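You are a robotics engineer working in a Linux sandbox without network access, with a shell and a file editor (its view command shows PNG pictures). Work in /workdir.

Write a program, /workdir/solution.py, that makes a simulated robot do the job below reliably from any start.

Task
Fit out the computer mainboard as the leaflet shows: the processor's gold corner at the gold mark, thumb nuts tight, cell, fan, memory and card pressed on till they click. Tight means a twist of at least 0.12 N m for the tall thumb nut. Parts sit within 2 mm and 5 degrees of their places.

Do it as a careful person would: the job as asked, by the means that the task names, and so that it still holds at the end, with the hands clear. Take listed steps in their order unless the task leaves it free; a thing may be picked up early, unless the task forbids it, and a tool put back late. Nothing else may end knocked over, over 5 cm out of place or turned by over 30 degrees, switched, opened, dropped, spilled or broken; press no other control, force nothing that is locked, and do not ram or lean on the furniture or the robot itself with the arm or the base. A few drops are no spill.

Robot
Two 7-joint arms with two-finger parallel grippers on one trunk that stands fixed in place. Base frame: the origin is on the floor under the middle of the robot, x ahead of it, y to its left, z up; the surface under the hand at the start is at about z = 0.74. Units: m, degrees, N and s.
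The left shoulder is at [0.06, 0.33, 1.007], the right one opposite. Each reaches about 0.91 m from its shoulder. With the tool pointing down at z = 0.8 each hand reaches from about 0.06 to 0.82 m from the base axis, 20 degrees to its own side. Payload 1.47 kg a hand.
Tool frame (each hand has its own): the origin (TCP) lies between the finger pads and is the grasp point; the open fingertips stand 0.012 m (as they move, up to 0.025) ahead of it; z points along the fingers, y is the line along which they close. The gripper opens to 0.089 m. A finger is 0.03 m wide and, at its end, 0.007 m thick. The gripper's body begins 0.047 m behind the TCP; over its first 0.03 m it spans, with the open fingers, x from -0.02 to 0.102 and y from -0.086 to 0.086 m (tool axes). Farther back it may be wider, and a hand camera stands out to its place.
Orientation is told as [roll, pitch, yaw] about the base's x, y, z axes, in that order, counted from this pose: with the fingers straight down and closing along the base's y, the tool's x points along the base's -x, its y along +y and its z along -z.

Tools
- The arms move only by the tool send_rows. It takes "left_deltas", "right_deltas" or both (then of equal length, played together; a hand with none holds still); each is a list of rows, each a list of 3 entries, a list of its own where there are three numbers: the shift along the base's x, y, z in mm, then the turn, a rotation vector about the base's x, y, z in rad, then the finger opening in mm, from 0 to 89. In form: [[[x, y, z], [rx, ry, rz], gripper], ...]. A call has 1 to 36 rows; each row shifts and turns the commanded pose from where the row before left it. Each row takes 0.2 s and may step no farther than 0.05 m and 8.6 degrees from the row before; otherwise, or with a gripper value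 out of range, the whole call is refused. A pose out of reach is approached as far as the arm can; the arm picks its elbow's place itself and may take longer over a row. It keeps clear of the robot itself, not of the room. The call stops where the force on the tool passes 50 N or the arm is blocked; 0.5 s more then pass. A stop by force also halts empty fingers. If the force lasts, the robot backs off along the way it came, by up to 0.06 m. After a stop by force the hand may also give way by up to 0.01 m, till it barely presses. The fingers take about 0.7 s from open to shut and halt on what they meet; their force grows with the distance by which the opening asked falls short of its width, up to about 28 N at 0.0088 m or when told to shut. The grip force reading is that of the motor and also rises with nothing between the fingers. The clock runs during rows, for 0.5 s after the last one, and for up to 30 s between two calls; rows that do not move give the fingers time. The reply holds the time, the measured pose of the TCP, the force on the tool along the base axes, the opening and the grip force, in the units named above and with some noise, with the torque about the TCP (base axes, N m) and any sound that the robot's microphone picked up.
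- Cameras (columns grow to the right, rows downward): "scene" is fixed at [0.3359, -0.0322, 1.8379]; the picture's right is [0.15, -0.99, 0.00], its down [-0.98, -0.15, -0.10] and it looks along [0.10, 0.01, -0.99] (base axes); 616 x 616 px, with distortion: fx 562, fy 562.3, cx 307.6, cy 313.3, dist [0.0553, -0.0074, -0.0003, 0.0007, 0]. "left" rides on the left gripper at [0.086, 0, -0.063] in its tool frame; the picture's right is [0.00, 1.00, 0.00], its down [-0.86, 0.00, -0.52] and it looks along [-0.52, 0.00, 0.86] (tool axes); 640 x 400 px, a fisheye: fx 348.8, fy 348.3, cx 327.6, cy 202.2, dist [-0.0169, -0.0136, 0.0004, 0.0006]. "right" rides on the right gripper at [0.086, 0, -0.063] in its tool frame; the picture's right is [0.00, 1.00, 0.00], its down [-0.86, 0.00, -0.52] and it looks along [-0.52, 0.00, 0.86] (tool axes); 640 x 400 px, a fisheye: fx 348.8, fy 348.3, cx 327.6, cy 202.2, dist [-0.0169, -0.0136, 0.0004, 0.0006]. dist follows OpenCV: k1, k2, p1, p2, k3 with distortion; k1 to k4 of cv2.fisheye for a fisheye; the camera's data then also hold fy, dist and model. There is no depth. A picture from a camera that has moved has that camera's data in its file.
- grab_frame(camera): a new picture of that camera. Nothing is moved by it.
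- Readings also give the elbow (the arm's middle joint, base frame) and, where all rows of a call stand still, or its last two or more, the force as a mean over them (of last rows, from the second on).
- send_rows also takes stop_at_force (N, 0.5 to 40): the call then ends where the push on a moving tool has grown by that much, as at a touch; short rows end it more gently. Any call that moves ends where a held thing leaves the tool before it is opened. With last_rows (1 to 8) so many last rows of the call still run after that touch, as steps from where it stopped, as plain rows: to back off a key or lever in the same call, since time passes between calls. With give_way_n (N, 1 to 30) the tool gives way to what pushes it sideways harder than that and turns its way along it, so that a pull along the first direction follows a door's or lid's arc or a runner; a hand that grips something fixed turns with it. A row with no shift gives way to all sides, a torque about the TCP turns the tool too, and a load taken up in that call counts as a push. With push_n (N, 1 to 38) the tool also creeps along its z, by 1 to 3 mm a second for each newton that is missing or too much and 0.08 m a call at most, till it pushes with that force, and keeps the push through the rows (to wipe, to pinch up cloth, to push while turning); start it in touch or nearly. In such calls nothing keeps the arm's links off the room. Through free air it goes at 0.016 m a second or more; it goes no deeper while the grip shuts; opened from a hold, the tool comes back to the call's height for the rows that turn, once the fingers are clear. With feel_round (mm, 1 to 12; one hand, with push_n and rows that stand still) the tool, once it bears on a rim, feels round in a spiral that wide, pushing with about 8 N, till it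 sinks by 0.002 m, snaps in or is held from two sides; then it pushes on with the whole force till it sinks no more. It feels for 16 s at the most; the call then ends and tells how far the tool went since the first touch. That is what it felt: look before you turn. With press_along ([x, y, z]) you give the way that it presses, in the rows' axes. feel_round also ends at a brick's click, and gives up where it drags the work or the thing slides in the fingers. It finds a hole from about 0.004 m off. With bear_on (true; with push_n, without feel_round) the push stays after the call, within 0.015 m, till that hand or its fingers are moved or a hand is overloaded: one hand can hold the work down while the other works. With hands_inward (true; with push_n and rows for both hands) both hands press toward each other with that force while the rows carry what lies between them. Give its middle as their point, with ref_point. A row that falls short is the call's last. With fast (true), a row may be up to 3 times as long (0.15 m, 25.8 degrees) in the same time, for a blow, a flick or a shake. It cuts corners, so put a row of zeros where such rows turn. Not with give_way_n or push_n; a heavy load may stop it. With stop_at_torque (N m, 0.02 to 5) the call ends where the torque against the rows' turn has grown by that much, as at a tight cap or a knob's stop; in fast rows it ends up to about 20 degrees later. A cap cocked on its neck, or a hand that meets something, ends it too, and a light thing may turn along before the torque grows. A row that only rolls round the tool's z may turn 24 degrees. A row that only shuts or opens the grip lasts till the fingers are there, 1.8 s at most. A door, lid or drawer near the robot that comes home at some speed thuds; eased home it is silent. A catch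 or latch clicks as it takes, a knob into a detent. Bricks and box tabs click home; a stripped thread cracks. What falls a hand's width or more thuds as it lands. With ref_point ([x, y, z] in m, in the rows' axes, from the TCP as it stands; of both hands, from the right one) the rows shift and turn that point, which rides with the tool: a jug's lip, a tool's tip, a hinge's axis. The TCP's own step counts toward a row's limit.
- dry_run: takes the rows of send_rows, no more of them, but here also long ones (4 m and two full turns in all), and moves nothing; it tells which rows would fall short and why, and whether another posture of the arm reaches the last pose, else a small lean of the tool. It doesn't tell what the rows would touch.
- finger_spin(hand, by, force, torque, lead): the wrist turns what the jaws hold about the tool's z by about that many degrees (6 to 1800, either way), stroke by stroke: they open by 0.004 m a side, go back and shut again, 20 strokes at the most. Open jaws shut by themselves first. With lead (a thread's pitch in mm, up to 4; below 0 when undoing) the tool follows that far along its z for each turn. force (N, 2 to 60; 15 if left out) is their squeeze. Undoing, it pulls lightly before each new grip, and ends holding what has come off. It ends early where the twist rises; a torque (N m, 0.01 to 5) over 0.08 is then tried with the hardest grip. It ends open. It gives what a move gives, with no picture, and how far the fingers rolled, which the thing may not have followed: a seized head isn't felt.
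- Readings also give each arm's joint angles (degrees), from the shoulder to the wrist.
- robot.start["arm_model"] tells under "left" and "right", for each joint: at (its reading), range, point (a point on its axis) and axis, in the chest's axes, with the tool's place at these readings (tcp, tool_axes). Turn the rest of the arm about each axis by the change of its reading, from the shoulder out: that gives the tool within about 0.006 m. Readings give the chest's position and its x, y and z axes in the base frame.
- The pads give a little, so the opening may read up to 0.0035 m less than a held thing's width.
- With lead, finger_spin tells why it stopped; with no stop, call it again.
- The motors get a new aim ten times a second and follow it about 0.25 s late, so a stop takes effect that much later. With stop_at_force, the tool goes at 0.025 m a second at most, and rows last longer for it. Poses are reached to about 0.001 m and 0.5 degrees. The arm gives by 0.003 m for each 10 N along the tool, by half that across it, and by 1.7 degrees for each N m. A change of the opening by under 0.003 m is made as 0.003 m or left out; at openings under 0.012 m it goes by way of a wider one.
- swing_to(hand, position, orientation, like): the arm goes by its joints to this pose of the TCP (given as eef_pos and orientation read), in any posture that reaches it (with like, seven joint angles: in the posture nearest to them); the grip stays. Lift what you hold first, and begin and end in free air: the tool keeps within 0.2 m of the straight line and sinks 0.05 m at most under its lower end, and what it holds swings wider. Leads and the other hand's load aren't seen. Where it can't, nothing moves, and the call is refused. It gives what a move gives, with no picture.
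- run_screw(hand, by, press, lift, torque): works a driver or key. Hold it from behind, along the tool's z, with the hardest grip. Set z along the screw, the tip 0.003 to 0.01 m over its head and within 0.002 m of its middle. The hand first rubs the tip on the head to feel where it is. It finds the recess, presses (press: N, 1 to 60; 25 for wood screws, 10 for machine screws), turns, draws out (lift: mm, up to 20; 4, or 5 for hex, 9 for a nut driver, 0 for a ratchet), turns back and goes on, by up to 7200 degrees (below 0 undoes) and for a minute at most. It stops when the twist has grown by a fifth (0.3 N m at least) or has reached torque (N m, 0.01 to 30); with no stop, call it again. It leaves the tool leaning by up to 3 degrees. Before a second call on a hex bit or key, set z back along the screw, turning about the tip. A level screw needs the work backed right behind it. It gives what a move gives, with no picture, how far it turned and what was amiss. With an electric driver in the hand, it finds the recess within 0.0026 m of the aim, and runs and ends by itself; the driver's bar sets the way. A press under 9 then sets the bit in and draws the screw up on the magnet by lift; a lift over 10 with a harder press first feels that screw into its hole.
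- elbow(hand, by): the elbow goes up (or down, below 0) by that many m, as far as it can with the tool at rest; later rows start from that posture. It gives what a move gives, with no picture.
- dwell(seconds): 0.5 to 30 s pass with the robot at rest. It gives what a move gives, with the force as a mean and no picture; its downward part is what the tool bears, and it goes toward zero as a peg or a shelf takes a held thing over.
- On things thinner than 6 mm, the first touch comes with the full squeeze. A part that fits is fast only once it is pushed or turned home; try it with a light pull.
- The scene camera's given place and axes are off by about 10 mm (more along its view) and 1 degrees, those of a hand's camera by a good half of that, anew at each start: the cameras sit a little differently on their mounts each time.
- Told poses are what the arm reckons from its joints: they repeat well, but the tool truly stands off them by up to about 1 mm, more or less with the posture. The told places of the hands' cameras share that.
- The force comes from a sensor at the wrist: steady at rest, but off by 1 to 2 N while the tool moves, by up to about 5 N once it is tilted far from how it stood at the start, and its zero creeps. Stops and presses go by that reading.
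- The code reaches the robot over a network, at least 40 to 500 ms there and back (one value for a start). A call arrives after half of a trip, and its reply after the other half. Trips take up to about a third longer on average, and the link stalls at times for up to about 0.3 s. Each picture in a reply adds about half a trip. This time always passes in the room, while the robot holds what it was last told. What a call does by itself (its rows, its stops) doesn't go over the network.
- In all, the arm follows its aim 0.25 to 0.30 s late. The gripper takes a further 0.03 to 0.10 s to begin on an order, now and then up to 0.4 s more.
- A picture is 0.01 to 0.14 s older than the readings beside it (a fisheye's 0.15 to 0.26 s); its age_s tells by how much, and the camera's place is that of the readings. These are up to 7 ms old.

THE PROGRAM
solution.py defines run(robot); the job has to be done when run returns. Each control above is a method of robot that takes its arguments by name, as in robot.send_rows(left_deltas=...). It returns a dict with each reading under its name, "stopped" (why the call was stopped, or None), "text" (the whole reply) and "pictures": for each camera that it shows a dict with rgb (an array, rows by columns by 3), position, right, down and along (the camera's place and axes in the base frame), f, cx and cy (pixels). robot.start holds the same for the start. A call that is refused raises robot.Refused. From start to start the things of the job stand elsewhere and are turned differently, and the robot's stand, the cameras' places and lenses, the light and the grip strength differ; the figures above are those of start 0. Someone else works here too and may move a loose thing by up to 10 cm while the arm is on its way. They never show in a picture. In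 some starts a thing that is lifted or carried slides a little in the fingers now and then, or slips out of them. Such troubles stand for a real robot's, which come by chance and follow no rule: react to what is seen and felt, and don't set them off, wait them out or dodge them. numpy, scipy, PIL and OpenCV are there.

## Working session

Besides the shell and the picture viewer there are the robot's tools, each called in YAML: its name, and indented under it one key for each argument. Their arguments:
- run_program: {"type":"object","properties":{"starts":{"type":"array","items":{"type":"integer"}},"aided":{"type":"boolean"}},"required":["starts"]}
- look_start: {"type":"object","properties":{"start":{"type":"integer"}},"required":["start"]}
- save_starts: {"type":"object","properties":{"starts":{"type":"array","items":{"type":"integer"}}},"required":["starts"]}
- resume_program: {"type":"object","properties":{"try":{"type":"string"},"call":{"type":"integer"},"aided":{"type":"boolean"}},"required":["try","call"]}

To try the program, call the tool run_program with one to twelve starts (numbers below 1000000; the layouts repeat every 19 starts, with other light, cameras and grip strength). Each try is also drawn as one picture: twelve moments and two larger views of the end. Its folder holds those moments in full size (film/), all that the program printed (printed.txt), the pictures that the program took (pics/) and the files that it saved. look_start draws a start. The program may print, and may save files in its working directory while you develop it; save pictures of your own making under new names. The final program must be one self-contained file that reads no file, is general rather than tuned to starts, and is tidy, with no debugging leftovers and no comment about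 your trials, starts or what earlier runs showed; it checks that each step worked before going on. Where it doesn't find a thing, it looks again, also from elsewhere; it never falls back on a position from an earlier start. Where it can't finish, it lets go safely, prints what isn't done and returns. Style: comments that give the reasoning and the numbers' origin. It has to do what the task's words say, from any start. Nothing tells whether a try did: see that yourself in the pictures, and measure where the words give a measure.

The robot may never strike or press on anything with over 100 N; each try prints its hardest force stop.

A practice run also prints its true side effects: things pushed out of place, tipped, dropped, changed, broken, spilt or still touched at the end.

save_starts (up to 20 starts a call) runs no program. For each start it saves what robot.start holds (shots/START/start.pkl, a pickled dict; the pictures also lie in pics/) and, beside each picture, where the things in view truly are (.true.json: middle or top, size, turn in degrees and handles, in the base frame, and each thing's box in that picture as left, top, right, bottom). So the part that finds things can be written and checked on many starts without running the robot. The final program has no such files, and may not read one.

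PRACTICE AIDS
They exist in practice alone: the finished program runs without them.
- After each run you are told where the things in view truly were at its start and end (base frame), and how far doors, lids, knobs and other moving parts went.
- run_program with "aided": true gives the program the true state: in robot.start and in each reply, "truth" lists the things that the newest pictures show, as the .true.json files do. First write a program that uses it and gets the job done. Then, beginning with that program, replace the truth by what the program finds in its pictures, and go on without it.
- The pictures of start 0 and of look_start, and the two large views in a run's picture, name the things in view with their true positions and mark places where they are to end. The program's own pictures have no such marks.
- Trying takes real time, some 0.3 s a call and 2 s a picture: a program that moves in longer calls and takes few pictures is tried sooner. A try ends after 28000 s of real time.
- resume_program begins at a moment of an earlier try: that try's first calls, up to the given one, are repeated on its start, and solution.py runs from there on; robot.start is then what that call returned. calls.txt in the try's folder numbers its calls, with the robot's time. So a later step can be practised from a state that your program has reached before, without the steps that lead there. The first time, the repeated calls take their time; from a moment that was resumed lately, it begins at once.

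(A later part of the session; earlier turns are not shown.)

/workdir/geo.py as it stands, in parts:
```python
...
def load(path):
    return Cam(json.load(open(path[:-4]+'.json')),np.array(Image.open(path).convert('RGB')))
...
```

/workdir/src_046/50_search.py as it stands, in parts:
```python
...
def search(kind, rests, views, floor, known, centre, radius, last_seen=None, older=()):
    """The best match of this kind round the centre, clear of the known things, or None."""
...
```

View /workdir/cpu46.png

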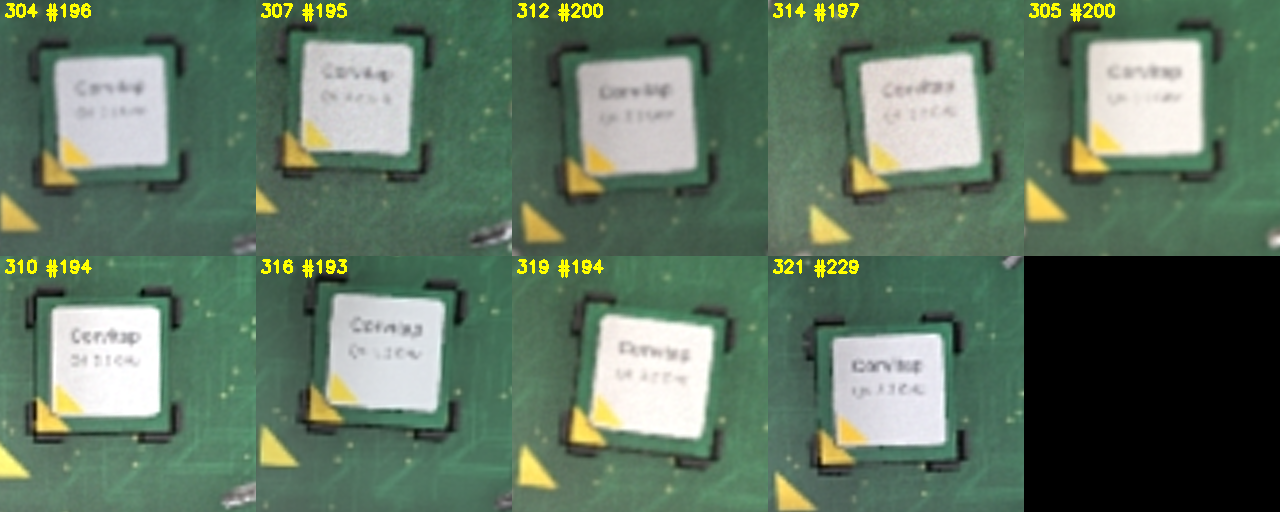

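View /workdir/end46.png

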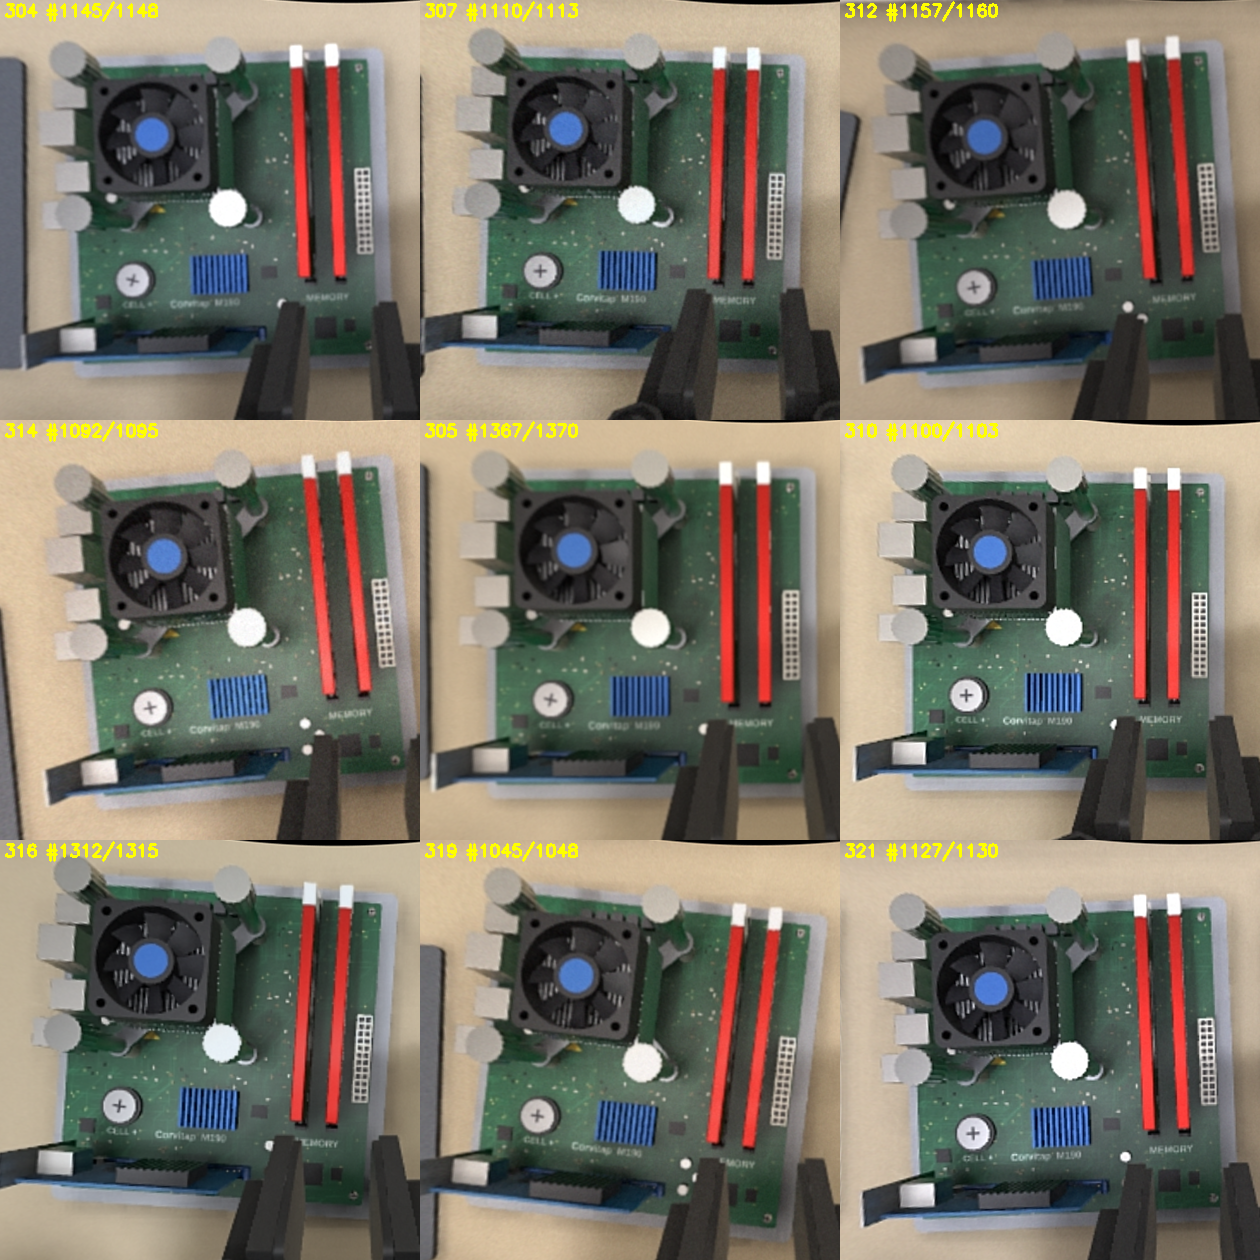

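```bash
cd /workdir && cat src/50_search.py
```

```text
# ---------------------------------------------------------------------------
# Finding things
# ---------------------------------------------------------------------------


class Rest:
    """A way for a thing to lie. The pose counts from the support under the thing's middle, and
    it may be turned by any of the yaws. It tilts by about the wobble, as on a peg or a mat's edge.
    What has fallen among other things may be propped up at any height, and tilt much more.
    A thing that is leaning falls flat once it is put down in the open."""

    def __init__(self, pose=np.eye(4), yaws=(0, 360), wobble=0.3, leaning=False):
        self.pose, self.yaws, self.wobble, self.leaning = pose, yaws, wobble, leaning
        self.propped, self.flat = False, None

    def fallen(self, propped):
        rest = Rest(self.pose, self.yaws, 15 if propped else max(self.wobble, 6), self.leaning)
        rest.propped, rest.flat = propped, self
        return rest


ROUND = (0, 1)


class Kind:
    """What one sort of thing looks like. It is sought where its hue (weights and least value)
    or, without one, any edge shows densely within the window (mm). The slack (mm) sets how
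    finely. A turn by the symmetry about its z leaves it as it was; round things get 15 degrees.
    A small, plain outline fits clutter rather well, so a greater share of it has to match.
    The toppled rests are only looked for after a mishap. The ends are a turn that swaps two like ends."""

    def __init__(self, name, shape, rests, symmetry, slack, window, hue=None, density=0.1, share=0.35,
                 toppled=(), ends=()):
        self.name, self.shape, self.rests, self.slack, self.share = name, shape, rests, slack, share
        self.symmetry, self.window, self.hue, self.density = symmetry, window, hue, density
        self.fallen, self.propped = ([rest.fallen(propped) for rest in (*rests, *toppled)] for propped in (False, True))
        self.ends = [np.eye(4), *ends]
        self.turns = np.array([end @ turn(z=angle) for end in self.ends for angle in range(0, 360, symmetry)])
        corners = np.concatenate(shape.boxes)
        self.middle = (corners.min(0) + corners.max(0)) / 2
        edges = apply(rests[0].pose, shape.pieces[:, 0])
        self.radius, self.height = max(norm(edges[:, :2], axis=1)), np.median(edges[:, 2])

    def aligned(self, pose, like):
        """Of the poses that look the same as this one, the nearest to the other."""
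        pose = max((pose @ end for end in self.ends), key=lambda turned: turned[:3, 2] @ like[:3, 2])
        between = pose[:3, :3].T @ like[:3, :3]
        angle = np.degrees(np.arctan2(between[1, 0] - between[0, 1], between[0, 0] + between[1, 1]))
        return pose @ turn(z=angle if self.symmetry <= 15 else self.symmetry * round(angle / self.symmetry))


class Thing:
    def __init__(self, kind, pose, rest=None, counts=(0, 0), views=()):
        self.kind, self.pose, self.rest = kind, pose, rest or kind.rests[0]
        self.views, self.looks = list(views), 0  # the pictures that show it, and how often it has been examined
        visible, matching = counts
        self.share, self.evidence = matching / max(visible, 1), matching - BY_CHANCE * visible

    @property
    def middle(self):
        return apply(self.pose, self.kind.middle)

    @property
    def foot(self):
        """The point of its support from which its rest counts."""
        return place_of(self.pose @ inv(self.rest.pose))

    @property
    def solids(self):
        return solids(self.pose, self.kind.shape.boxes)

    @property
    def points(self):
        return np.concatenate([solid[0] + (CUBE * solid[4]) @ solid[1:4] for solid in self.solids])

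    @property
    def buried(self):
        """Whether it sticks in the table by more than a picture may err."""
        return self.kind is not LEAFLET and np.min(heights(self.solids)) < TABLE_Z - 8

    def overlaps(self, others):
        return bool(others) and gaps(self.solids, np.concatenate([other.solids for other in others]), 0).min() < -2.5


def on_side(radius, height, side=90):
    return shift(z=radius) @ turn(y=side) @ shift(z=-height / 2)


BY_CHANCE = 0.33  # the share of a wrong outline that may meet edges all the same
GOOD_FIT = 0.75  # a share that no wrong outline reaches
NUT_LYING = shift(z=7.5) @ turn(y=83.6) @ shift(z=-22.5)  # on its tip and the rim of its knob
CARD_FACE_UP = shift(0, 31, 1.5) @ turn(x=90)
CARD_FACE_DOWN = shift(0, -31, 10.7) @ turn(y=4.8) @ turn(x=-90)  # on its bracket and its cooler

MAINBOARD = Kind('mainboard', BOARD, [Rest(shift(z=TRAY))], 360, 5, 60, (GREEN, 0.1))
LEAFLET = Kind('leaflet', leaflet_shape(), [Rest(LEAFLET_LEAN, (-15, 15))], 360, 5, 30)
PEG_MAT = Kind('peg mat', peg_mat_shape(), [Rest()], 360, 8, 60, (-GOLD, -0.08), 0.4)
CLIP_MAT = Kind('clip mat', clip_mat_shape(), [Rest(yaws=(0, 180))], 180, 8, 60, (-GOLD, -0.08), 0.4)
MATS = PEG_MAT, CLIP_MAT
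PROCESSOR = Kind('processor', processor_shape(), [Rest()], 360, 2.5, 45, (GREEN, 0.12),
                 toppled=[Rest(over(4.4), (0, 90))])
CELL = Kind('cell', cell_shape(), [Rest(yaws=ROUND)], 15, 1.5, 24, density=0.2, share=0.55,
            toppled=[Rest(over(3.2), ROUND),
                     *(Rest(on_side(z, 3.2, slant), wobble=12, leaning=True) for z, slant in ((7.6, 40), (10, 72)))])
SPACER = Kind('spacer', spacer_shape(), [Rest(yaws=ROUND)], 15, 1.3, 12, density=0.3, share=0.66,
              toppled=[Rest(on_side(6, 12), (0, 180))], ends=[over(12)])
SINK = Kind('heat sink', sink_shape(), [Rest(yaws=(0, 180))], 180, 3, 50, density=0.45)
NUT = Kind('thumb nut', nut_shape(), [Rest(NUT_LYING, wobble=6), Rest(yaws=ROUND, wobble=2)], 15, 2.3, 18,
           density=0.3, share=0.42, toppled=[Rest(over(45), ROUND, 2)])
FAN = Kind('fan', fan_shape(), [Rest(yaws=(0, 90))], 90, 3, 25, (BLUE, 0.25),
           toppled=[Rest(over(15), (0, 90)), Rest(on_side(28, 15))])
STICK = Kind('memory stick', stick_shape(), [Rest(wobble=3)], 360, 3, 25, (RED, 0.5), share=0.47,
             toppled=[*(Rest(on_side(3.4, 33.5, side)) for side in (90, -90)), Rest(over(33.5)),
                      *(Rest(on_side(z, 33.5, side * slant), wobble=12, leaning=True)
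                        for z, slant in ((14.5, 30), (9, 60)) for side in (1, -1))])
CARD = Kind('card', card_shape(), [Rest(CARD_FACE_UP, wobble=5), Rest(CARD_FACE_DOWN, wobble=5)], 360, 3.5, 35,
            (BLUE, 0.25))

SIDEWAYS = 240  # farther to the side of a camera, things are too small and too much hidden
CLOSE_BY = 12  # the radius within which a thing is sought finely, where it has been seen before


def promising(kind, view, centre, radius, z, pitch, upturned):
    """The places round the centre where this picture may show the middle of such a thing. If it
    may be upturned, its hue may be hidden."""
    eye = view.pose[:2, 3]
    if norm(centre - eye) > radius + SIDEWAYS:
        return np.zeros((0, 2))
    low = np.maximum(centre - radius, eye - SIDEWAYS) - kind.window
    high = np.minimum(centre + radius, eye + SIDEWAYS) + kind.window
    grid = lattice(low[0], high[0], low[1], high[1], pitch)
    points = at_height(grid, z + kind.height)
    colours, shown = view.plan(points)
    brightness, density = colours.mean(-1) + 20, kind.density
    if view.changed is not None:
        cue, density = view.is_new(view.pixels(apply(inv(view.pose), points))) > 0, 0.4
    else:
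        cue = norm(cv2.morphologyEx(colours, cv2.MORPH_GRADIENT, np.ones((3, 3))), axis=-1) > 0.2 * brightness
        if kind.hue:
            cue = (cue & upturned) | (colours @ kind.hue[0] > kind.hue[1] * brightness)
    cue &= cv2.erode(np.uint8(shown), np.ones((3, 3))) > 0
    window = int(kind.window / pitch) | 1
    dense = (cv2.blur(np.float32(cue), (window, window)) > density) | (radius <= CLOSE_BY)
    return grid[dense & shown & (norm(grid - centre, axis=-1) <= radius) & (norm(grid - eye, axis=-1) <= SIDEWAYS)]


def guesses(kind, rests, view, centre, radius, floor):
    """Rough poses of such a thing round the centre, each with its score."""
    slack = kind.slack / 2 if radius <= CLOSE_BY else kind.slack
    upturned = kind is not STICK and any(tilt_of(rest.pose) > 140 for rest in rests)  # a stick is red all round
    places = promising(kind, view, centre[:2], radius, floor(centre), 1.5 * slack, upturned)
    tiles = np.floor(places / np.clip(1.8 * kind.radius, 15, 100))
    for tile in np.unique(tiles, axis=0):
        here = places[(tiles == tile).all(1)]
        middle = here.mean(0)
        support = shift(*middle, floor(middle))
        for rest in rests:
            for yaw in np.arange(*rest.yaws, np.degrees(1.7 * slack / kind.radius)):
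                pose = support @ turn(z=yaw) @ rest.pose
                scores = sweep(kind.shape, view, pose, here - middle, slack)
                yield scores.max(), Thing(kind, shift(*(here[scores.argmax()] - middle)) @ pose, rest)


def fitted_to(views, guess, floor, older=()):
    """The thing near the guess that best fits the nearest three pictures and the older ones, or None."""
    kind, rest, foot, pose = guess.kind, guess.rest, guess.foot, guess.pose
    eyes = sorted((v for v in views if v.shows(apply(inv(v.pose), foot), fingers=False)),
                  key=lambda view: norm(place_of(view.pose) - foot))[:3] + list(older)
    if not eyes:
        return None
    if not rest.propped:
        # The guess slides along the line of sight onto the support that is really under it.
        sight = foot - place_of(eyes[0].pose)
        pose = shift(*sight * (floor(foot) - foot[2]) / sight[2]) @ pose
    spread = [8, 8, 0.6 + 0.4 * rest.wobble, rest.wobble, rest.wobble, 10]
    pose, _ = refine(kind.shape, eyes, pose, spread, (int(4 + 2 * kind.slack), 5, 3, 2))
    visible, matching = np.sum([matches(view, kind.shape, inv(view.pose) @ pose) for view in eyes], 0)
    # A few edges match anywhere, so at least two thirds of one whole outline are asked for.
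    visible = max(visible, 0.67 * len(kind.shape.seen_from(apply(inv(pose), place_of(eyes[0].pose)))))
    return Thing(kind, pose, rest, (visible, matching), eyes) if matching > BY_CHANCE * visible else None


def best_of(things):
    return max(filter(None, things), key=lambda thing: thing.evidence, default=None)


def search(kind, rests, views, floor, known, centre, radius, last_seen=None, older=()):
    """The best match of this kind round the centre, clear of the known things, or None."""
    taken = [thing for thing in known if thing.kind not in MATS or kind in MATS]
    views = [view.without(taken) for view in views]
    rough = [scored for view in views for scored in guesses(kind, rests, view, centre, radius, floor)]
    rough.sort(key=lambda scored: -scored[0])
    tried = [last_seen] if last_seen else []
    for rest in rests:  # each gets its turn, as a simple outline scores higher by chance
        enough = len(tried) + 4 + 20 // len(rests)
        for guess in [guess for _, guess in rough if guess.rest is rest][:200]:
            if len(tried) < enough and not any(alike(guess, other) for other in tried) and not guess.overlaps(taken):
                tried.append(guess)

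    def fits(candidates):
        every = (fitted_to(views, guess, floor, older) for guess in candidates)
        return [fit for fit in every if fit and not fit.overlaps(taken) and not fit.buried]

    # A fit can catch on a highlight or a shadow, so the best few are begun again from all round.
    found = None
    for fit in sorted(fits(tried), key=lambda fit: -fit.evidence)[:4]:
        for size in 0.8, 2.2, 2.2, 0.8:
            if size < 1 or fit.share < GOOD_FIT:
                nudged = [Thing(kind, shift(*by) @ fit.pose, fit.rest) for by in circle(0, 0, size * kind.slack, 6)]
                fit = best_of([fit, *fits(nudged)])
        found = best_of([found, fit])
        if found.share > GOOD_FIT:
            break
    # What has fallen shows its plainer sides, and may be partly hidden.
    return found if found and found.share > kind.share * (0.9 if found.rest.flat else 1) else None


def shows_plus(cell):
    """Whether the face of the cell that is up has the dark plus sign in its middle."""
    face = cell.pose if cell.pose[2, 2] > 0 else cell.pose @ over(3.2)
    shades = []
    for view in cell.views[:2]:
        middle, ring = (view.colours(apply(face, at_height(circle(0, 0, radius, 8), 3.2))).mean(-1)
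                        for radius in (0.5, 6.5))
        if len(middle) and len(ring):
            shades.append(middle.min() / np.median(ring))
    return min(shades, default=0) < 0.87


def shows_label(fan):
    """Whether the side of the fan that is up has the blue label on its hub."""
    face = fan.pose if fan.pose[2, 2] > 0 else fan.pose @ over(15)
    colours = np.concatenate([view.colours(apply(face, at_height(circle(0, 0, 4, 8), 14))) for view in fan.views[:3]])
    return not len(colours) or np.median(colours @ BLUE / (colours.mean(-1) + 20)) > 0.15


# These have the same outline from both sides, so a mark has to tell which side is up.
SHOWS_TOP = {CELL: shows_plus, FAN: shows_label}


def alike(a, b):
    return a.rest is b.rest and norm(a.middle - b.middle) < 3 * a.kind.slack and apart(a.pose, b.pose)[1] < 20
```

```bash
cd /workdir && sed -n 36,420p src/80_job.py
```

```text
# Places for the hand cameras that together cover the table. The fingers hide a part of each
# picture, so when something is missing, the table is looked over again from shifted places.
SURVEY = np.array([(740, 60), (770, 400), (600, 360), (440, 420), (440, 270), (360, 120),
                   (750, -270), (600, -240), (470, -270), (440, -180), (360, -40)])
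SURVEY_SHIFTS = np.array([(50, -70), (-60, 70), (0, 0)])
OVER_THE_BOARD = (-25, 75), (-25, -75), (-100, 0)  # from its middle; they look behind all its tall parts
PERCHES = 4, 16, 24, 34, 46, 58, 72  # heights over the table at which a fallen part may come to rest

# Offsets (mm) at which a part is tried in turn; the seats take a part from about 0.7 mm off.
TRIALS = [(0, 0), (0, 0), (0, 0), *circle(0, 0, 0.9, 4), *circle(0, 0, 1.8, 6)]
ATTEMPTS = 30  # for each part

PITCH = 0.8  # mm a turn; the studs are M5


class Unfinished(Exception):
    """The job can't go on."""


class Job:
    def __init__(self, robot):
        self.scene = Scene()
        self.arms = left, right = Arm(robot, 'left'), Arm(robot, 'right')
        left.partner, right.partner = right, left
        self.free = {kind: list(seat.places) for kind, seat in SEATS.items()}  # the places not yet filled
        self.doubted = []  # finds that a closer look didn't bear out
        self.lost = []  # things to be looked for, each where it was last known to be
        self.upset = set()  # the kinds of which one may have toppled
        self.fumbles = 0  # grips that have failed in a row
        self.shifts = itertools.cycle(SURVEY_SHIFTS)
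        self.board_views = {}  # the board as it looked before the present kind of part was brought to it

    # -- Getting about --------------------------------------------------------

    def room(self, arm, tools):
        """The least room round the hand and its load at each of these poses."""
        obstacles = np.concatenate([self.scene.solids(), arm.partner.solids_at(arm.partner.pose)])
        return gaps(arm.solids_at(np.asarray(tools)), obstacles).min((1, 2))

    def travel(self, arm, goal):
        """Goes up, swings across at the least height that leaves room all the way, and comes down."""
        ways = []
        for z in np.arange(min(arm.pose[2, 3], goal[2, 3], 1080), 1100, 20):
            start = arm.raised(arm.pose, z)
            first, last = arm.chain.solve([start, arm.raised(goal, z)])
            if np.isfinite(last).all():
                path = np.linspace(np.where(np.isnan(first), arm.joints, first), last, 30)
                ways.append((self.room(arm, arm.chain.forward(path)[0]).min(), start, path))
                if ways[-1][0] > 14:
                    break
        room, start, path = max(ways, key=lambda way: way[0], default=(0, None, None))
        if room > 3 and apart(start, arm.pose)[0] > 1:
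            arm.move(start)
        # The robot refuses a swing that strays far from the straight line; a third of it doesn't.
        if room <= 3 or not (arm.swing(path[-1]) or all(map(arm.swing, path[9::10]))):
            raise Setback(f'the {arm.name} arm has no free way')
        arm.move(goal)

    def park(self, arm):
        if apart(arm.pose, arm.parking)[0] > 10:
            self.travel(arm, arm.parking)

    def look_down(self, arm, x, y, z):
        """A picture from over this place, or from as near as the arm gets."""
        self.park(arm.partner)
        arm.jaws = 20.0  # at this opening the fingers hide the least
        # Nearer, the wrist would meet the trunk, and farther to the right, the forearm the wall.
        self.travel(arm, arm.raised(overhead(np.clip(x, 360, 780), np.clip(y, -300, 560), z), 0))
        return arm.look()

    def looks(self, places, z=1000.0, arm=None):
        """Pictures from over those of these places that can be got to, each under its place's number.
        Unless an arm is named, the one on that side is tried first."""
        views = {}
        for number, (x, y) in enumerate(places):
            for looker in [arm] if arm else self.arms[::-1 if y < 0 else 1]:
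                with contextlib.suppress(Setback):
                    views[number] = self.look_down(looker, x, y, z)
                    break
        return views

    # -- Calibrating ----------------------------------------------------------

    def calibrate(self, arm):
        """Finds the board, and from it how the camera really sits on this hand."""
        side = 1 if arm.name == 'left' else -1
        for x, y in (560, 30 + 40 * side), (660, 30 + 40 * side), (620, 30 - 60 * side), (520, 30 + 160 * side):
            with contextlib.suppress(Setback):
                if self.calibrate_from(arm, self.look_down(arm, x, y, 1080)):
                    return
        raise Unfinished('the mainboard was not found')

    def calibrate_from(self, arm, overview):
        board = board_in(overview)
        if board is None:
            return False
        views, sightings = [overview], [(overview.tool, inv(overview.pose) @ board)]
        arm.camera.mount, board = hand_and_eye(sightings, levelled(board))
        self.scene.board = levelled(board)
        # Turning the tool tells where the camera sits, and shifting it tells how it is turned.
        for yaw, aside in (45, 35), (130, -35), (-130, 35), (-45, -35):
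            out = board[:2, 3] + (-25, aside) - arm.chain.shoulder[:2]
            place = arm.chain.shoulder[:2] + out * min(1, 660 / norm(out))
            bearing = np.degrees(np.arctan2(out[1], out[0]))
            with contextlib.suppress(Setback):
                self.travel(arm, shift(*place, TABLE_Z + TRAY + 95) @ hand(bearing + yaw))
            view = arm.look()
            seen = board_near(view, board, 24)
            if seen is not None:
                views.append(view)
                sightings.append((view.tool, inv(view.pose) @ seen))
                arm.camera.mount, board = hand_and_eye(sightings, board)
        if len(views) < 4:
            return False
        # The pictures tell heights to only about 2 mm; a touch tells them far better.
        too_high = self.touch_table(arm, bare_spots(views, board)) - TABLE_Z
        board, agreement = polish(arm.camera, views, shift(z=too_high) @ levelled(board))
        if agreement > 0.6:
            arm.camera.balance = arm.camera.balance * colour_balance(views, board)
            arm.count_heights_from(too_high)
            self.scene.board = levelled(board)
        return agreement > 0.6

    def touch_table(self, arm, spots):
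        """The table's height as this arm reads it."""
        for spot in spots[:30:6]:
            arm.jaws = 0.0
            touching = shift(*spot) @ hand(0) @ shift(z=-tip_z(0))
            self.travel(arm, shift(z=60) @ touching)
            if not arm.steer(shift(z=5) @ touching, pace=3, stop_at_force=5):
                arm.send(arm.still(12), push_n=4)
            height = arm.pose[2, 3] - tip_z(0)
            arm.move(shift(z=60) @ touching)
            if abs(height - TABLE_Z) < 2.5:  # else something lies there; the cell is the thinnest, at 3.2 mm
                return height
        return TABLE_Z

    # -- Keeping track of things ----------------------------------------------

    def missing(self, kind):
        return (len(self.free[kind]) if kind in SEATS else 1) > len(self.scene.loose(kind))

    def note(self, thing):
        """Adds a find to the scene if it is convincing, and tells whether it is."""
        convincing = thing is not None and thing.evidence > CONVINCING
        if convincing:
            self.scene.things.append(self.scene.settle(thing) if thing.kind in SEATS else thing)
        return convincing

    def find(self, kind, views, areas):
        """Finds one more such thing on the table, in the first of these areas that surely has one,
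        or else in the first that seems to."""
        known = self.scene.known() + [thing for thing in self.doubted if thing.kind is kind]
        rests = kind.fallen if kind in self.upset else kind.rests
        finds = []
        for area in areas:
            finds.append(search(kind, rests, views, self.scene.floor, known, *area))
            if finds[-1] and finds[-1].evidence > SURE:
                return self.note(finds[-1])
        return any(map(self.note, finds))

    def look_over_board(self):
        """Pictures of the whole board. They also tell how the fitted sticks lean in their slots."""
        views = self.looks(self.scene.board[:2, 3] + OVER_THE_BOARD, arm=self.arms[0])
        for number, (kind, pose) in enumerate(self.scene.mounted):
            if kind is STICK and views:
                home = shift(*place_of(pose))
                self.scene.mounted[number] = kind, home @ turn(y=self.lean_at(home, views.values()))
        return views

    def lean_at(self, home, views):
        """The angle by which the stick at this home leans. Under 2.5 degrees, which is twice the
        pictures' error and half of what is allowed, it counts as upright."""
        def fit(lean):
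            def seen_in(view):
                return lambda change: inv(view.pose) @ self.scene.board @ home @ step(change + (0, 0, 0, 0, lean, 0))

            change, counts = adjust([(view, STICK.shape, seen_in(view)) for view in bare], [0.5, 1, 0.5, 0.2, 4, 0.2])
            return share(counts), lean + change[4]

        bare = [view.without(thing for thing in self.scene.fitted() if thing.kind is not STICK) for view in views]
        agreement, lean = max(map(fit, range(-15, 16, 5)))
        return lean if agreement > 0.27 and abs(lean) > 2.5 else 0

    def find_propped(self, kind, views, known, centre, radius):
        """Finds such a part at whatever height and slant it has come to rest."""
        finds = (search(kind, kind.propped, views, self.scene.perch(TABLE_Z + height), known, centre, radius)
                 for height in PERCHES)
        return self.note(best_of(find for find in finds if find and self.scene.sunk(find) < 5))

    def find_on_board(self, kind):
        """Finds such a part on or beside the board, where it is told from the clutter by being new."""
        views = [view.since(self.board_views[number], TABLE_Z + TRAY)
                 for number, view in self.look_over_board().items() if number in self.board_views]
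        known = [thing for thing in self.scene.known() + self.doubted if thing.kind is kind]
        return self.find_propped(kind, views, known, place_of(self.scene.board), 190)

    def survey(self, places):
        """Looks the table over from these places, and finds whatever is missing from the scene."""
        views = self.looks(places).values()
        board = place_of(self.scene.board)
        for kind in SEARCH_ORDER:
            areas = [(board + (190, 0, 0), 200)] if kind is LEAFLET else [(board, 700)]
            if kind in NEAR_PEG_MAT:
                areas[:0] = [(place_of(mat.pose), NEAR_PEG_MAT[kind] + more)
                             for mat in self.scene.loose(PEG_MAT) for more in (0, 150)]
            while self.missing(kind) and self.find(kind, views, areas):
                pass

    def search_anew(self, kind):
        """Forgets where the loose parts of this kind lie, and looks everywhere for them."""
        self.scene.things = [thing for thing in self.scene.things if thing.kind is not kind]
        if kind in self.upset:
            self.find_on_board(kind)
        if self.missing(kind):
            self.survey(SURVEY + next(self.shifts))

    def reconsider(self, kind):
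        """A part that fits its model badly may be a false find, so it gives way to one that fits better."""
        def worst():
            return min((part.share * (part.evidence > SURE) for part in self.scene.loose(kind)), default=0)

        things, before = list(self.scene.things), worst()
        if before < GOOD_FIT:
            self.search_anew(kind)
            if worst() < before + 0.05:
                self.scene.things = things

    def seek(self, thing):
        """Looks for a thing that is no longer where it was, and may have fallen or rolled away."""
        kind, place = thing.kind, thing.middle
        self.upset.add(kind)
        if self.missing(kind) and norm(place[:2] - self.scene.board[:2, 3]) < 170:
            self.find_on_board(kind)
        if self.missing(kind):
            views = self.looks(place[:2] + [(-20, 50), (-20, -50)], 980).values()
            if not self.find(kind, views, [(place, 60), (place, 150), (place, 260)]):
                known = [thing for thing in self.scene.known() + self.doubted if thing.kind in (kind, MAINBOARD)]
                self.find_propped(kind, views, known, place, 100)

    def close_ups(self, arm, tool):
        """Pictures from beside this grip and from over it, where the hand then stays."""
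        self.park(arm.partner)
        hover = shift(z=HOVER) @ tool
        beside = (tool @ shift(*aside, -70) for aside in ((0, 45), (0, -45), (30, 0), (-30, 0)))
        free = (pose for pose in beside if arm.reaches(pose)[0] and self.room(arm, [pose])[0] > 10)
        self.travel(arm, next(free, hover))
        views = [arm.look()]
        arm.move(shift(z=max(0, arm.aim[2, 3] - hover[2, 3])) @ hover, hover)
        return views + [arm.look()]

    def examine(self, arm, thing, tool):
        """Looks closely at the thing that is to be taken with this grip, and returns it as it really lies."""
        kind, views = thing.kind, self.close_ups(arm, tool)
        self.scene.things.remove(thing)
        known, floor, rests = self.scene.known(), self.scene.floor, kind.fallen if thing.rest.flat else kind.rests
        # What lies awkwardly shows differently from each side, so the pictures of it are gathered.
        older = thing.views if thing.looks or thing.rest.flat else []
        if thing.rest.propped:
            others = [other for other in known if other.kind is kind]
            perch = self.scene.perch(thing.foot[2])
            seen = search(kind, kind.propped, views, perch, others, thing.foot, CLOSE_BY, thing, older)
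        else:
            seen = search(kind, rests, views, floor, known, thing.foot, CLOSE_BY, thing, older)
        lately = share([matches(v, kind.shape, inv(v.pose) @ seen.pose) for v in seen.views[:2]]) if seen else 0
        if lately < 0.6:
            # Someone may have moved it, by 100 mm at the most.
            far = search(kind, rests, views, floor, known, thing.foot, 130)
            moved = far and far.share > max(0.55, lately) and not (seen and alike(far, seen))
            seen = far if moved else seen if lately > 0.8 * kind.share else None
        if not seen:
            self.doubted.append(thing)
            self.lost.append(thing)
            raise Setback(f'the {kind.name} is not where it was')
        seen.looks = thing.looks + 1
        self.scene.things.append(self.scene.settle(seen))
        return seen

    def sight_board(self, arm, view):
        """Brings the board's pose up to date from this picture."""
        bare = view.without(self.scene.fitted() + ([arm.held] if arm.load else []))
        board = levelled(self.scene.board)
        seen, agreement = refine(BOARD, [bare], board, [5, 5, 0.5, 0.1, 0.1, 3], (10, 6, 4, 3, 2))
        if agreement < 0.4:
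            seen = board_near(bare, board, 110)
            if seen is None:
                raise Setback('the mainboard does not show where it was')
        self.scene.board = seen

    def load_in(self, arm, own, foreign=None):
        """The held thing's pose in the hand, from this hand's picture and perhaps one of the other's,
        and the shift by which that other arm reckons it elsewhere, which is about a millimetre."""
        shape, pads = arm.load.kind.shape, shift(z=tip_z(arm.grip.width) - 4)
        foreign = foreign and foreign.without([arm], 0)

        def fit(x, z, pitch):
            def in_tool(change):
                return pads @ step(change[:6] + (x, 0, z, 0, pitch, 0)) @ inv(pads) @ arm.load.pose

            def from_beside(change):
                return inv(foreign.pose) @ shift(*change[6:]) @ arm.pose @ in_tool(change)

            sightings = [(own, shape, lambda change: inv(arm.camera.mount) @ in_tool(change))]
            if foreign:
                sightings.append((foreign, shape, from_beside))
            # The pads leave the thing free to slide and turn only in their own plane.
            change, counts = adjust(sightings, [1.5, 0.3, 2 if foreign else 0.7, 0.4, 2, 0.4, 0.8, 0.8, 0.8])
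            return share(counts) - 0.03 * any((x, z, pitch)), in_tool(change), shift(*change[6:])

        # One picture can't tell a slide along the fingers from one across them; two can, even a long one.
        slides = [(0, 0, 0), *(5 * np.eye(3)), *(-5 * np.eye(3))] if foreign else [(0, 0, 0)]
        if arm.load.kind in (PROCESSOR, CELL):  # so little of these is held that they pivot easily
            slides += [(0, 0, -7), (0, 0, 7)]
        return max((fit(*slide) for slide in slides), key=lambda found: found[0])[1:]

    def sight_load(self, arm, own, foreign=None):
        """Brings the held thing's pose in the hand up to date, and returns it as the other arm reckons it."""
        arm.load.pose, mismatch = self.load_in(arm, own, foreign)
        return mismatch @ arm.held.pose

    def has_slid(self, arm, earlier, view):
        """Whether the held thing sits otherwise in these two pictures of this hand. Fits of one and
        the same hold differ by up to 0.6 mm and 1 degree."""
        distance, angle = apart(self.load_in(arm, earlier)[0], self.load_in(arm, view)[0])
        return distance > 0.65 or angle > 1.1

    def show_load(self, arm):
        """Holds the part upright before the other hand's camera, which sees from the side how it
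        sits. Returns this hand's picture of that moment."""
        helper, side = arm.partner, 1 if arm.name == 'right' else -1
        tool = turn(z=-yaw_of(inv(arm.load.pose))) @ inv(arm.load.pose)
        tool[:3, 3] = 450, -30 * side, 865
        self.travel(arm, tool)
        helper.jaws = 20.0
        self.travel(helper, shift(450, 95 * side, 840) @ hand(-90 * side, 65))
        own = arm.look()
        self.sight_load(arm, own, helper.look())
        helper.move(helper.aim @ shift(z=-40))
        self.park(helper)
        return own

    # -- Taking a part --------------------------------------------------------

    def easiest(self, things, only_aside=False):
        """Of these parts the one with the easiest plan, and that plan, or None."""
        best = None
        for thing in things:
            places = np.array([shift(*place, SEATS[thing.kind].release) for place in self.free[thing.kind]])
            plan = plan_for(self.scene, self.arms, thing, places, only_aside)
            if plan and (not best or plan.cost < best[1].cost):
                best = thing, plan
            if best and best[1].cost < DETOUR:
                break
        return best

    def choose(self, kind):
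        """The part of this kind that is easiest to fit, or else one that is in its way, and its
        plan. Without a plan, the part is to be nudged."""
        for again in range(len(SURVEY_SHIFTS) + 1):
            if again:
                # What can't even be nudged may be a false find, so at first it is passed over.
                self.doubted = self.doubted + self.scene.loose(kind) if again == 1 else []
                self.search_anew(kind)
            parts = self.scene.loose(kind)
            best = self.easiest(parts)
            if best and self.fumbles < 3:
                return best
            for part in [best[0]] if best else parts:
                if nudge_for(self.scene, self.arms, part):
                    return part, None
            neighbours = [thing for thing in self.scene.things if self.free.get(thing.kind) and thing.kind is not kind
                          and any(gaps(thing.solids, part.solids).min() < 35 for part in parts)]
            best = best or self.easiest(neighbours, only_aside=True)
            if best:
                return best
        raise Unfinished(f'neither hand can take the {kind.name}' if parts else f'no {kind.name} was found')

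    def nudge(self, thing):
        """Pushes the thing a little way, unless it has first to be looked at closely."""
        arm, arm.jaws, first, last = nudge_for(self.scene, self.arms, thing)
        if not thing.looks:
            self.examine(arm, thing, first)
            return
        self.park(arm.partner)
```

```bash
cd /workdir && python3 - <<'EOF'
import json,glob,re,numpy as np
fs=sorted((int(re.search(r'pics/(\d+)_',f).group(1)),f) for f in glob.glob('runs/047_start309/pics/*.json') if 'true' not in f)
for n,f in fs:
    if 650<n<1070:
        j=json.load(open(f)); p=np.array(j['position']); a=np.array(j['along']); q=p+a*(0.76-p[2])/a[2]
        print(n,f.split('_')[-1][0],np.round(p*1000).astype(int),np.round(q[:2]*1000).astype(int),end=' | ')
EOF
sed -n 92,104p src/60_grips.py; sed -n 1,40p rv.py
```

```text
652 l [421  26 950] [420 -49] | 656 l [421  26 950] [420 -49] | 657 r [ 506 -102  913] [353  99] | 663 r [506 -78 893] [371 102] | 664 l [421  50 968] [420 -32] | 672 r [654 171 934] [577 104] | 675 r [654 171 915] [584 111] | 684 r [519 163 924] [602 108] | 747 l [500 -19 909] [586 -20] | 749 l [494 -60 882] [565 -61] | 753 l [559 170 999] [558 170] | 756 l [ 559   20 1000] [558  20] | 759 l [ 484   95 1000] [483  96] | 765 r [564 -14 980] [564 -14] | 768 r [ 563 -114  980] [ 563 -114] | 771 r [ 709 -132  961] [ 592 -126] | 773 r [708 -83 939] [604 -77] | 776 r [591 -32 980] [590 -32] | 779 r [ 591 -132  980] [ 591 -132] | 783 r [ 753 -135  969] [ 628 -120] | 785 r [751 -84 949] [638 -70] | 788 r [633 -30 981] [633 -30] | 791 r [ 633 -130  980] [ 633 -130] | 794 r [750 -86 934] [ 634 -108] | 796 r [746 -48 905] [649 -67] | 801 l [ 559  170 1000] [559 171] | 804 l [ 559   20 1000] [558  20] | 807 l [ 484   95 1000] [484  95] | 812 r [ 780   -9 1000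] [780 -10] | 818 l [ 781  331 1000] [780 331] | 821 l [ 651  290 1000] [650 290] | 824 l [ 491  350 1000] [490 351] | 827 l [ 491  200 1000] [490 200] | 830 l [ 410   50 1000] [410  51] | 835 r [ 780 -300 1000] [ 780 -299] | 838 r [ 649 -299 1000] [ 650 -300] | 841 r [ 519 -299 1000] [ 519 -299] | 844 r [ 490 -249 1000] [ 490 -249] | 847 r [ 410 -110 1000] [ 409 -109] | 850 r [ 739 -104  922] [ 641 -108] | 852 r [738 -59 898] [655 -62] | 855 r [644 -11 980] [644 -11] | 858 r [ 644 -112  980] [ 643 -111] | 862 r [ 768 -168  937] [ 675 -116] | 864 r [ 791 -129  912] [710 -84] | 867 r [682 -61 980] [681 -61] | 870 r [ 682 -161  980] [ 682 -161] | 873 r [746 -74 922] [788 -75] | 875 r [795 -28 918] [837 -30] | 880 l [ 559  170 1000] [558 171] | 883 l [ 559   20 1000] [558  20] | 886 l [ 484   95 1000] [483  95] | 890 l [581 -90 928] [461  21] | 892 l [600 -50 902] [498  44] | 895 l [ 559  170 1000] [559 171] | 898 l [ 559   20 1000] [558  20] | 901 l [ 484   95 1000] [483  96] | 904 l [495  81 980] [495  81] | 909 r [494 -18 981] [494 -18] | 914 l [667 -80 971] [578 -97] | 916 l [672 -37 944] [595 -52] | 919 l [ 558  170 1000] [559 170] | 922 l [ 559   21 1000] [559  20] | 925 l [ 483   95 1000] [483  95] | 928 l [566   0 980] [566   0] | 934 r [566 -99 980] [566 -99] | 937 r [ 758 -139  906] [ 672 -151] | 939 r [752 -94 881] [ 680 -104] | 944 l [ 559  170 1000] [559 170] | 947 l [ 559   20 1000] [558  20] | 950 l [ 484   96 1000] [483  95] | 953 l [ 680  130 1000] [680 130] | 956 l [ 710  470 1000] [711 470] | 959 l [ 540  430 1000] [541 430] | 962 l [ 381  490 1000] [380 490] | 965 l [ 450  343 1000] [450 343] | 968 l [ 387  176 1000] [387 177] | 973 r [ 690 -199 1000] [ 690 -199] | 976 r [ 540 -170 1000] [ 540 -169] | 979 r [ 410 -199 1000] [ 410 -199] | 982 r [ 380 -110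 1000] [ 380 -109] | 988 l [ 361   30 1000] [360  31] | 993 r [ 613 -244  881] [ 625 -125] | 995 r [ 666 -225  865] [ 676 -123] | 998 r [650 -61 980] [650 -60] | 1001 r [ 650 -161  981] [ 650 -160] | 1004 r [ 666 -179  905] [651 -73] | 1006 r [ 703 -174  875] [691 -90] | 1016 r [682 -19 980] [682 -19] | 1019 r [ 682 -119  980] [ 682 -119] | 1022 r [ 646 -181  890] [663 -81] | 1025 r [ 700 -174  872] [715 -88] | 1033 r [690 -20 980] [689 -20] | 1036 r [ 690 -120  980] [ 689 -120] | 1039 r [ 646 -180  893] [664 -82] | 1041 r [ 699 -174  874] [714 -90] | 1051 r [690 -21 980] [690 -21] | 1054 r [ 690 -120  980] [ 689 -120] | 1057 r [755 -93 911] [663 -92] | 1059 r [755 -48 886] [679 -47] | 1062 r [690 -20 980] [690 -21] | 1065 r [ 690 -120  981] [ 690 -120] | 1068 r [ 683 -175  944] [ 586 -119] |              *(grip for grip in pinches(shift(z=-10.5) @ ON_SIDE @ shift(z=-4), ALONG_X, LEANS[:1], 12, 10, 10, OFFER)
               if grip.use == OFFER),
             *pinches(shift(z=6) @ ON_SIDE @ shift(z=-4), ALL_ROUND, LEANS, 12, 10, 10, SHIFT)],
    SINK: [*pinches(shift(z=16), (0, 90), LEANS[:4], 55.5, 17, play=14)],
    # The knob is taken above the heat sink's pins. A lying nut is taken by its shaft, or failing
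    # that by its knob or end to end, to be laid down at a better place.
    NUT: [*pinches(shift(z=35.5), [0], LEANS[:4], 17.7, 9.5, play=8.5),
          *pinches(shift(z=10) @ ON_SIDE @ shift(z=-3.8), ALONG_X, LEANS, 9.8, 8.7, 16, OFFER, feel=True),
          *pinches(shift(z=16) @ ON_SIDE @ shift(z=-3.8), ALONG_X, LEANS, 9.8, 8.7, 12, OFFER, 1, feel=True),
          *pinches(over(18), [0], LEANS[:4], 9.8, 18, 16, OFFER),
          *pinches(shift(z=39) @ ON_SIDE @ shift(z=-4), ALONG_X, LEANS, 17.7, 12, 12, SHIFT),
          *pinches(shift(z=22.5) @ ON_SIDE @ shift(z=-2.5), ALONG_Y, LEANS, 45, 7, 14, SHIFT)],
    FAN: [*pinches(shift(z=3), [0], LEANS[:4], 55.8, 12, play=16),
"""views of a development run, rebuilt offline"""
import os
os.environ['OMP_NUM_THREADS']='1'; os.environ['OPENBLAS_NUM_THREADS']='1'
from dev import *
KS={k.name:k for k in vars(main).values() if isinstance(k,Kind)}
def rdir(r):
    a,b=str(r).split('_'); return '/workdir/runs/%03d_start%s'%(int(a),b)
def recs(r):
    out=[]
    with open(rdir(r)+'/views.pkl','rb') as f:
        while True:
            try: out.append(pickle.load(f))
            except EOFError: break
    files=sorted((p for p in glob.glob(rdir(r)+'/pics/*.png') if not os.path.basename(p).startswith('000_')),key=lambda p:int(os.path.basename(p).split('_')[0]))
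    for d,p in zip(out,files):
        d['file']=p; assert d['arm'] in p
    return out[:len(files)]
def view(d,mount=None,balance=None):
    c=Camera(); c.mount=d['mount'] if mount is None else mount; c.balance=d['balance'] if balance is None else balance
    v=View(dict(rgb=np.array(Image.open(d['file']).convert('RGB')),f=d['focus'][0],fy=d['focus'][1],cx=d['centre'][0],cy=d['centre'][1],dist=d['dist']),d['tool'],d['opening'],c)
    v.d=d; return v
def rest_of(k,p,r):
    R=k.rests+k.fallen+k.propped
    if r<len(k.rests): return R[r]
    return max(k.propped if r>=len(k.rests)+len(k.fallen) else k.fallen,key=lambda q:(p@inv(q.pose))[2,2])
def scene(d):
    s=Scene(); s.board=d['board']; s.things=[Thing(KS[n],p,rest_of(KS[n],p,r)) for n,p,r in d['things']]; s.mounted=[(KS[n],p) for n,p in d['mounted']]; return s
def near(R,n): return min(R,key=lambda d:abs(d['n']-n))
class Fake: pass
def arms(r):
    f=Fake(); f.start=pickle.load(open(rdir(r)+'/start.pkl','rb')); return Arm(f,'left'),Arm(f,'right')
def lab(im,t): 
    im=np.ascontiguousarray(im); cv2.putText(im,t,(3,14),0,0.5,(255,255,0)); return im
if __name__=='__main__':
    R=recs(sys.argv[1]); ds=[near(R,int(n)) for n in sys.argv[2:]]
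    save('/workdir/v/rv.png',tile([lab(view(d).raw,'%d %s %s'%(d['n'],d['arm'],'/'.join(d['stack']))) for d in ds],2 if len(ds)>1 else 1))
```

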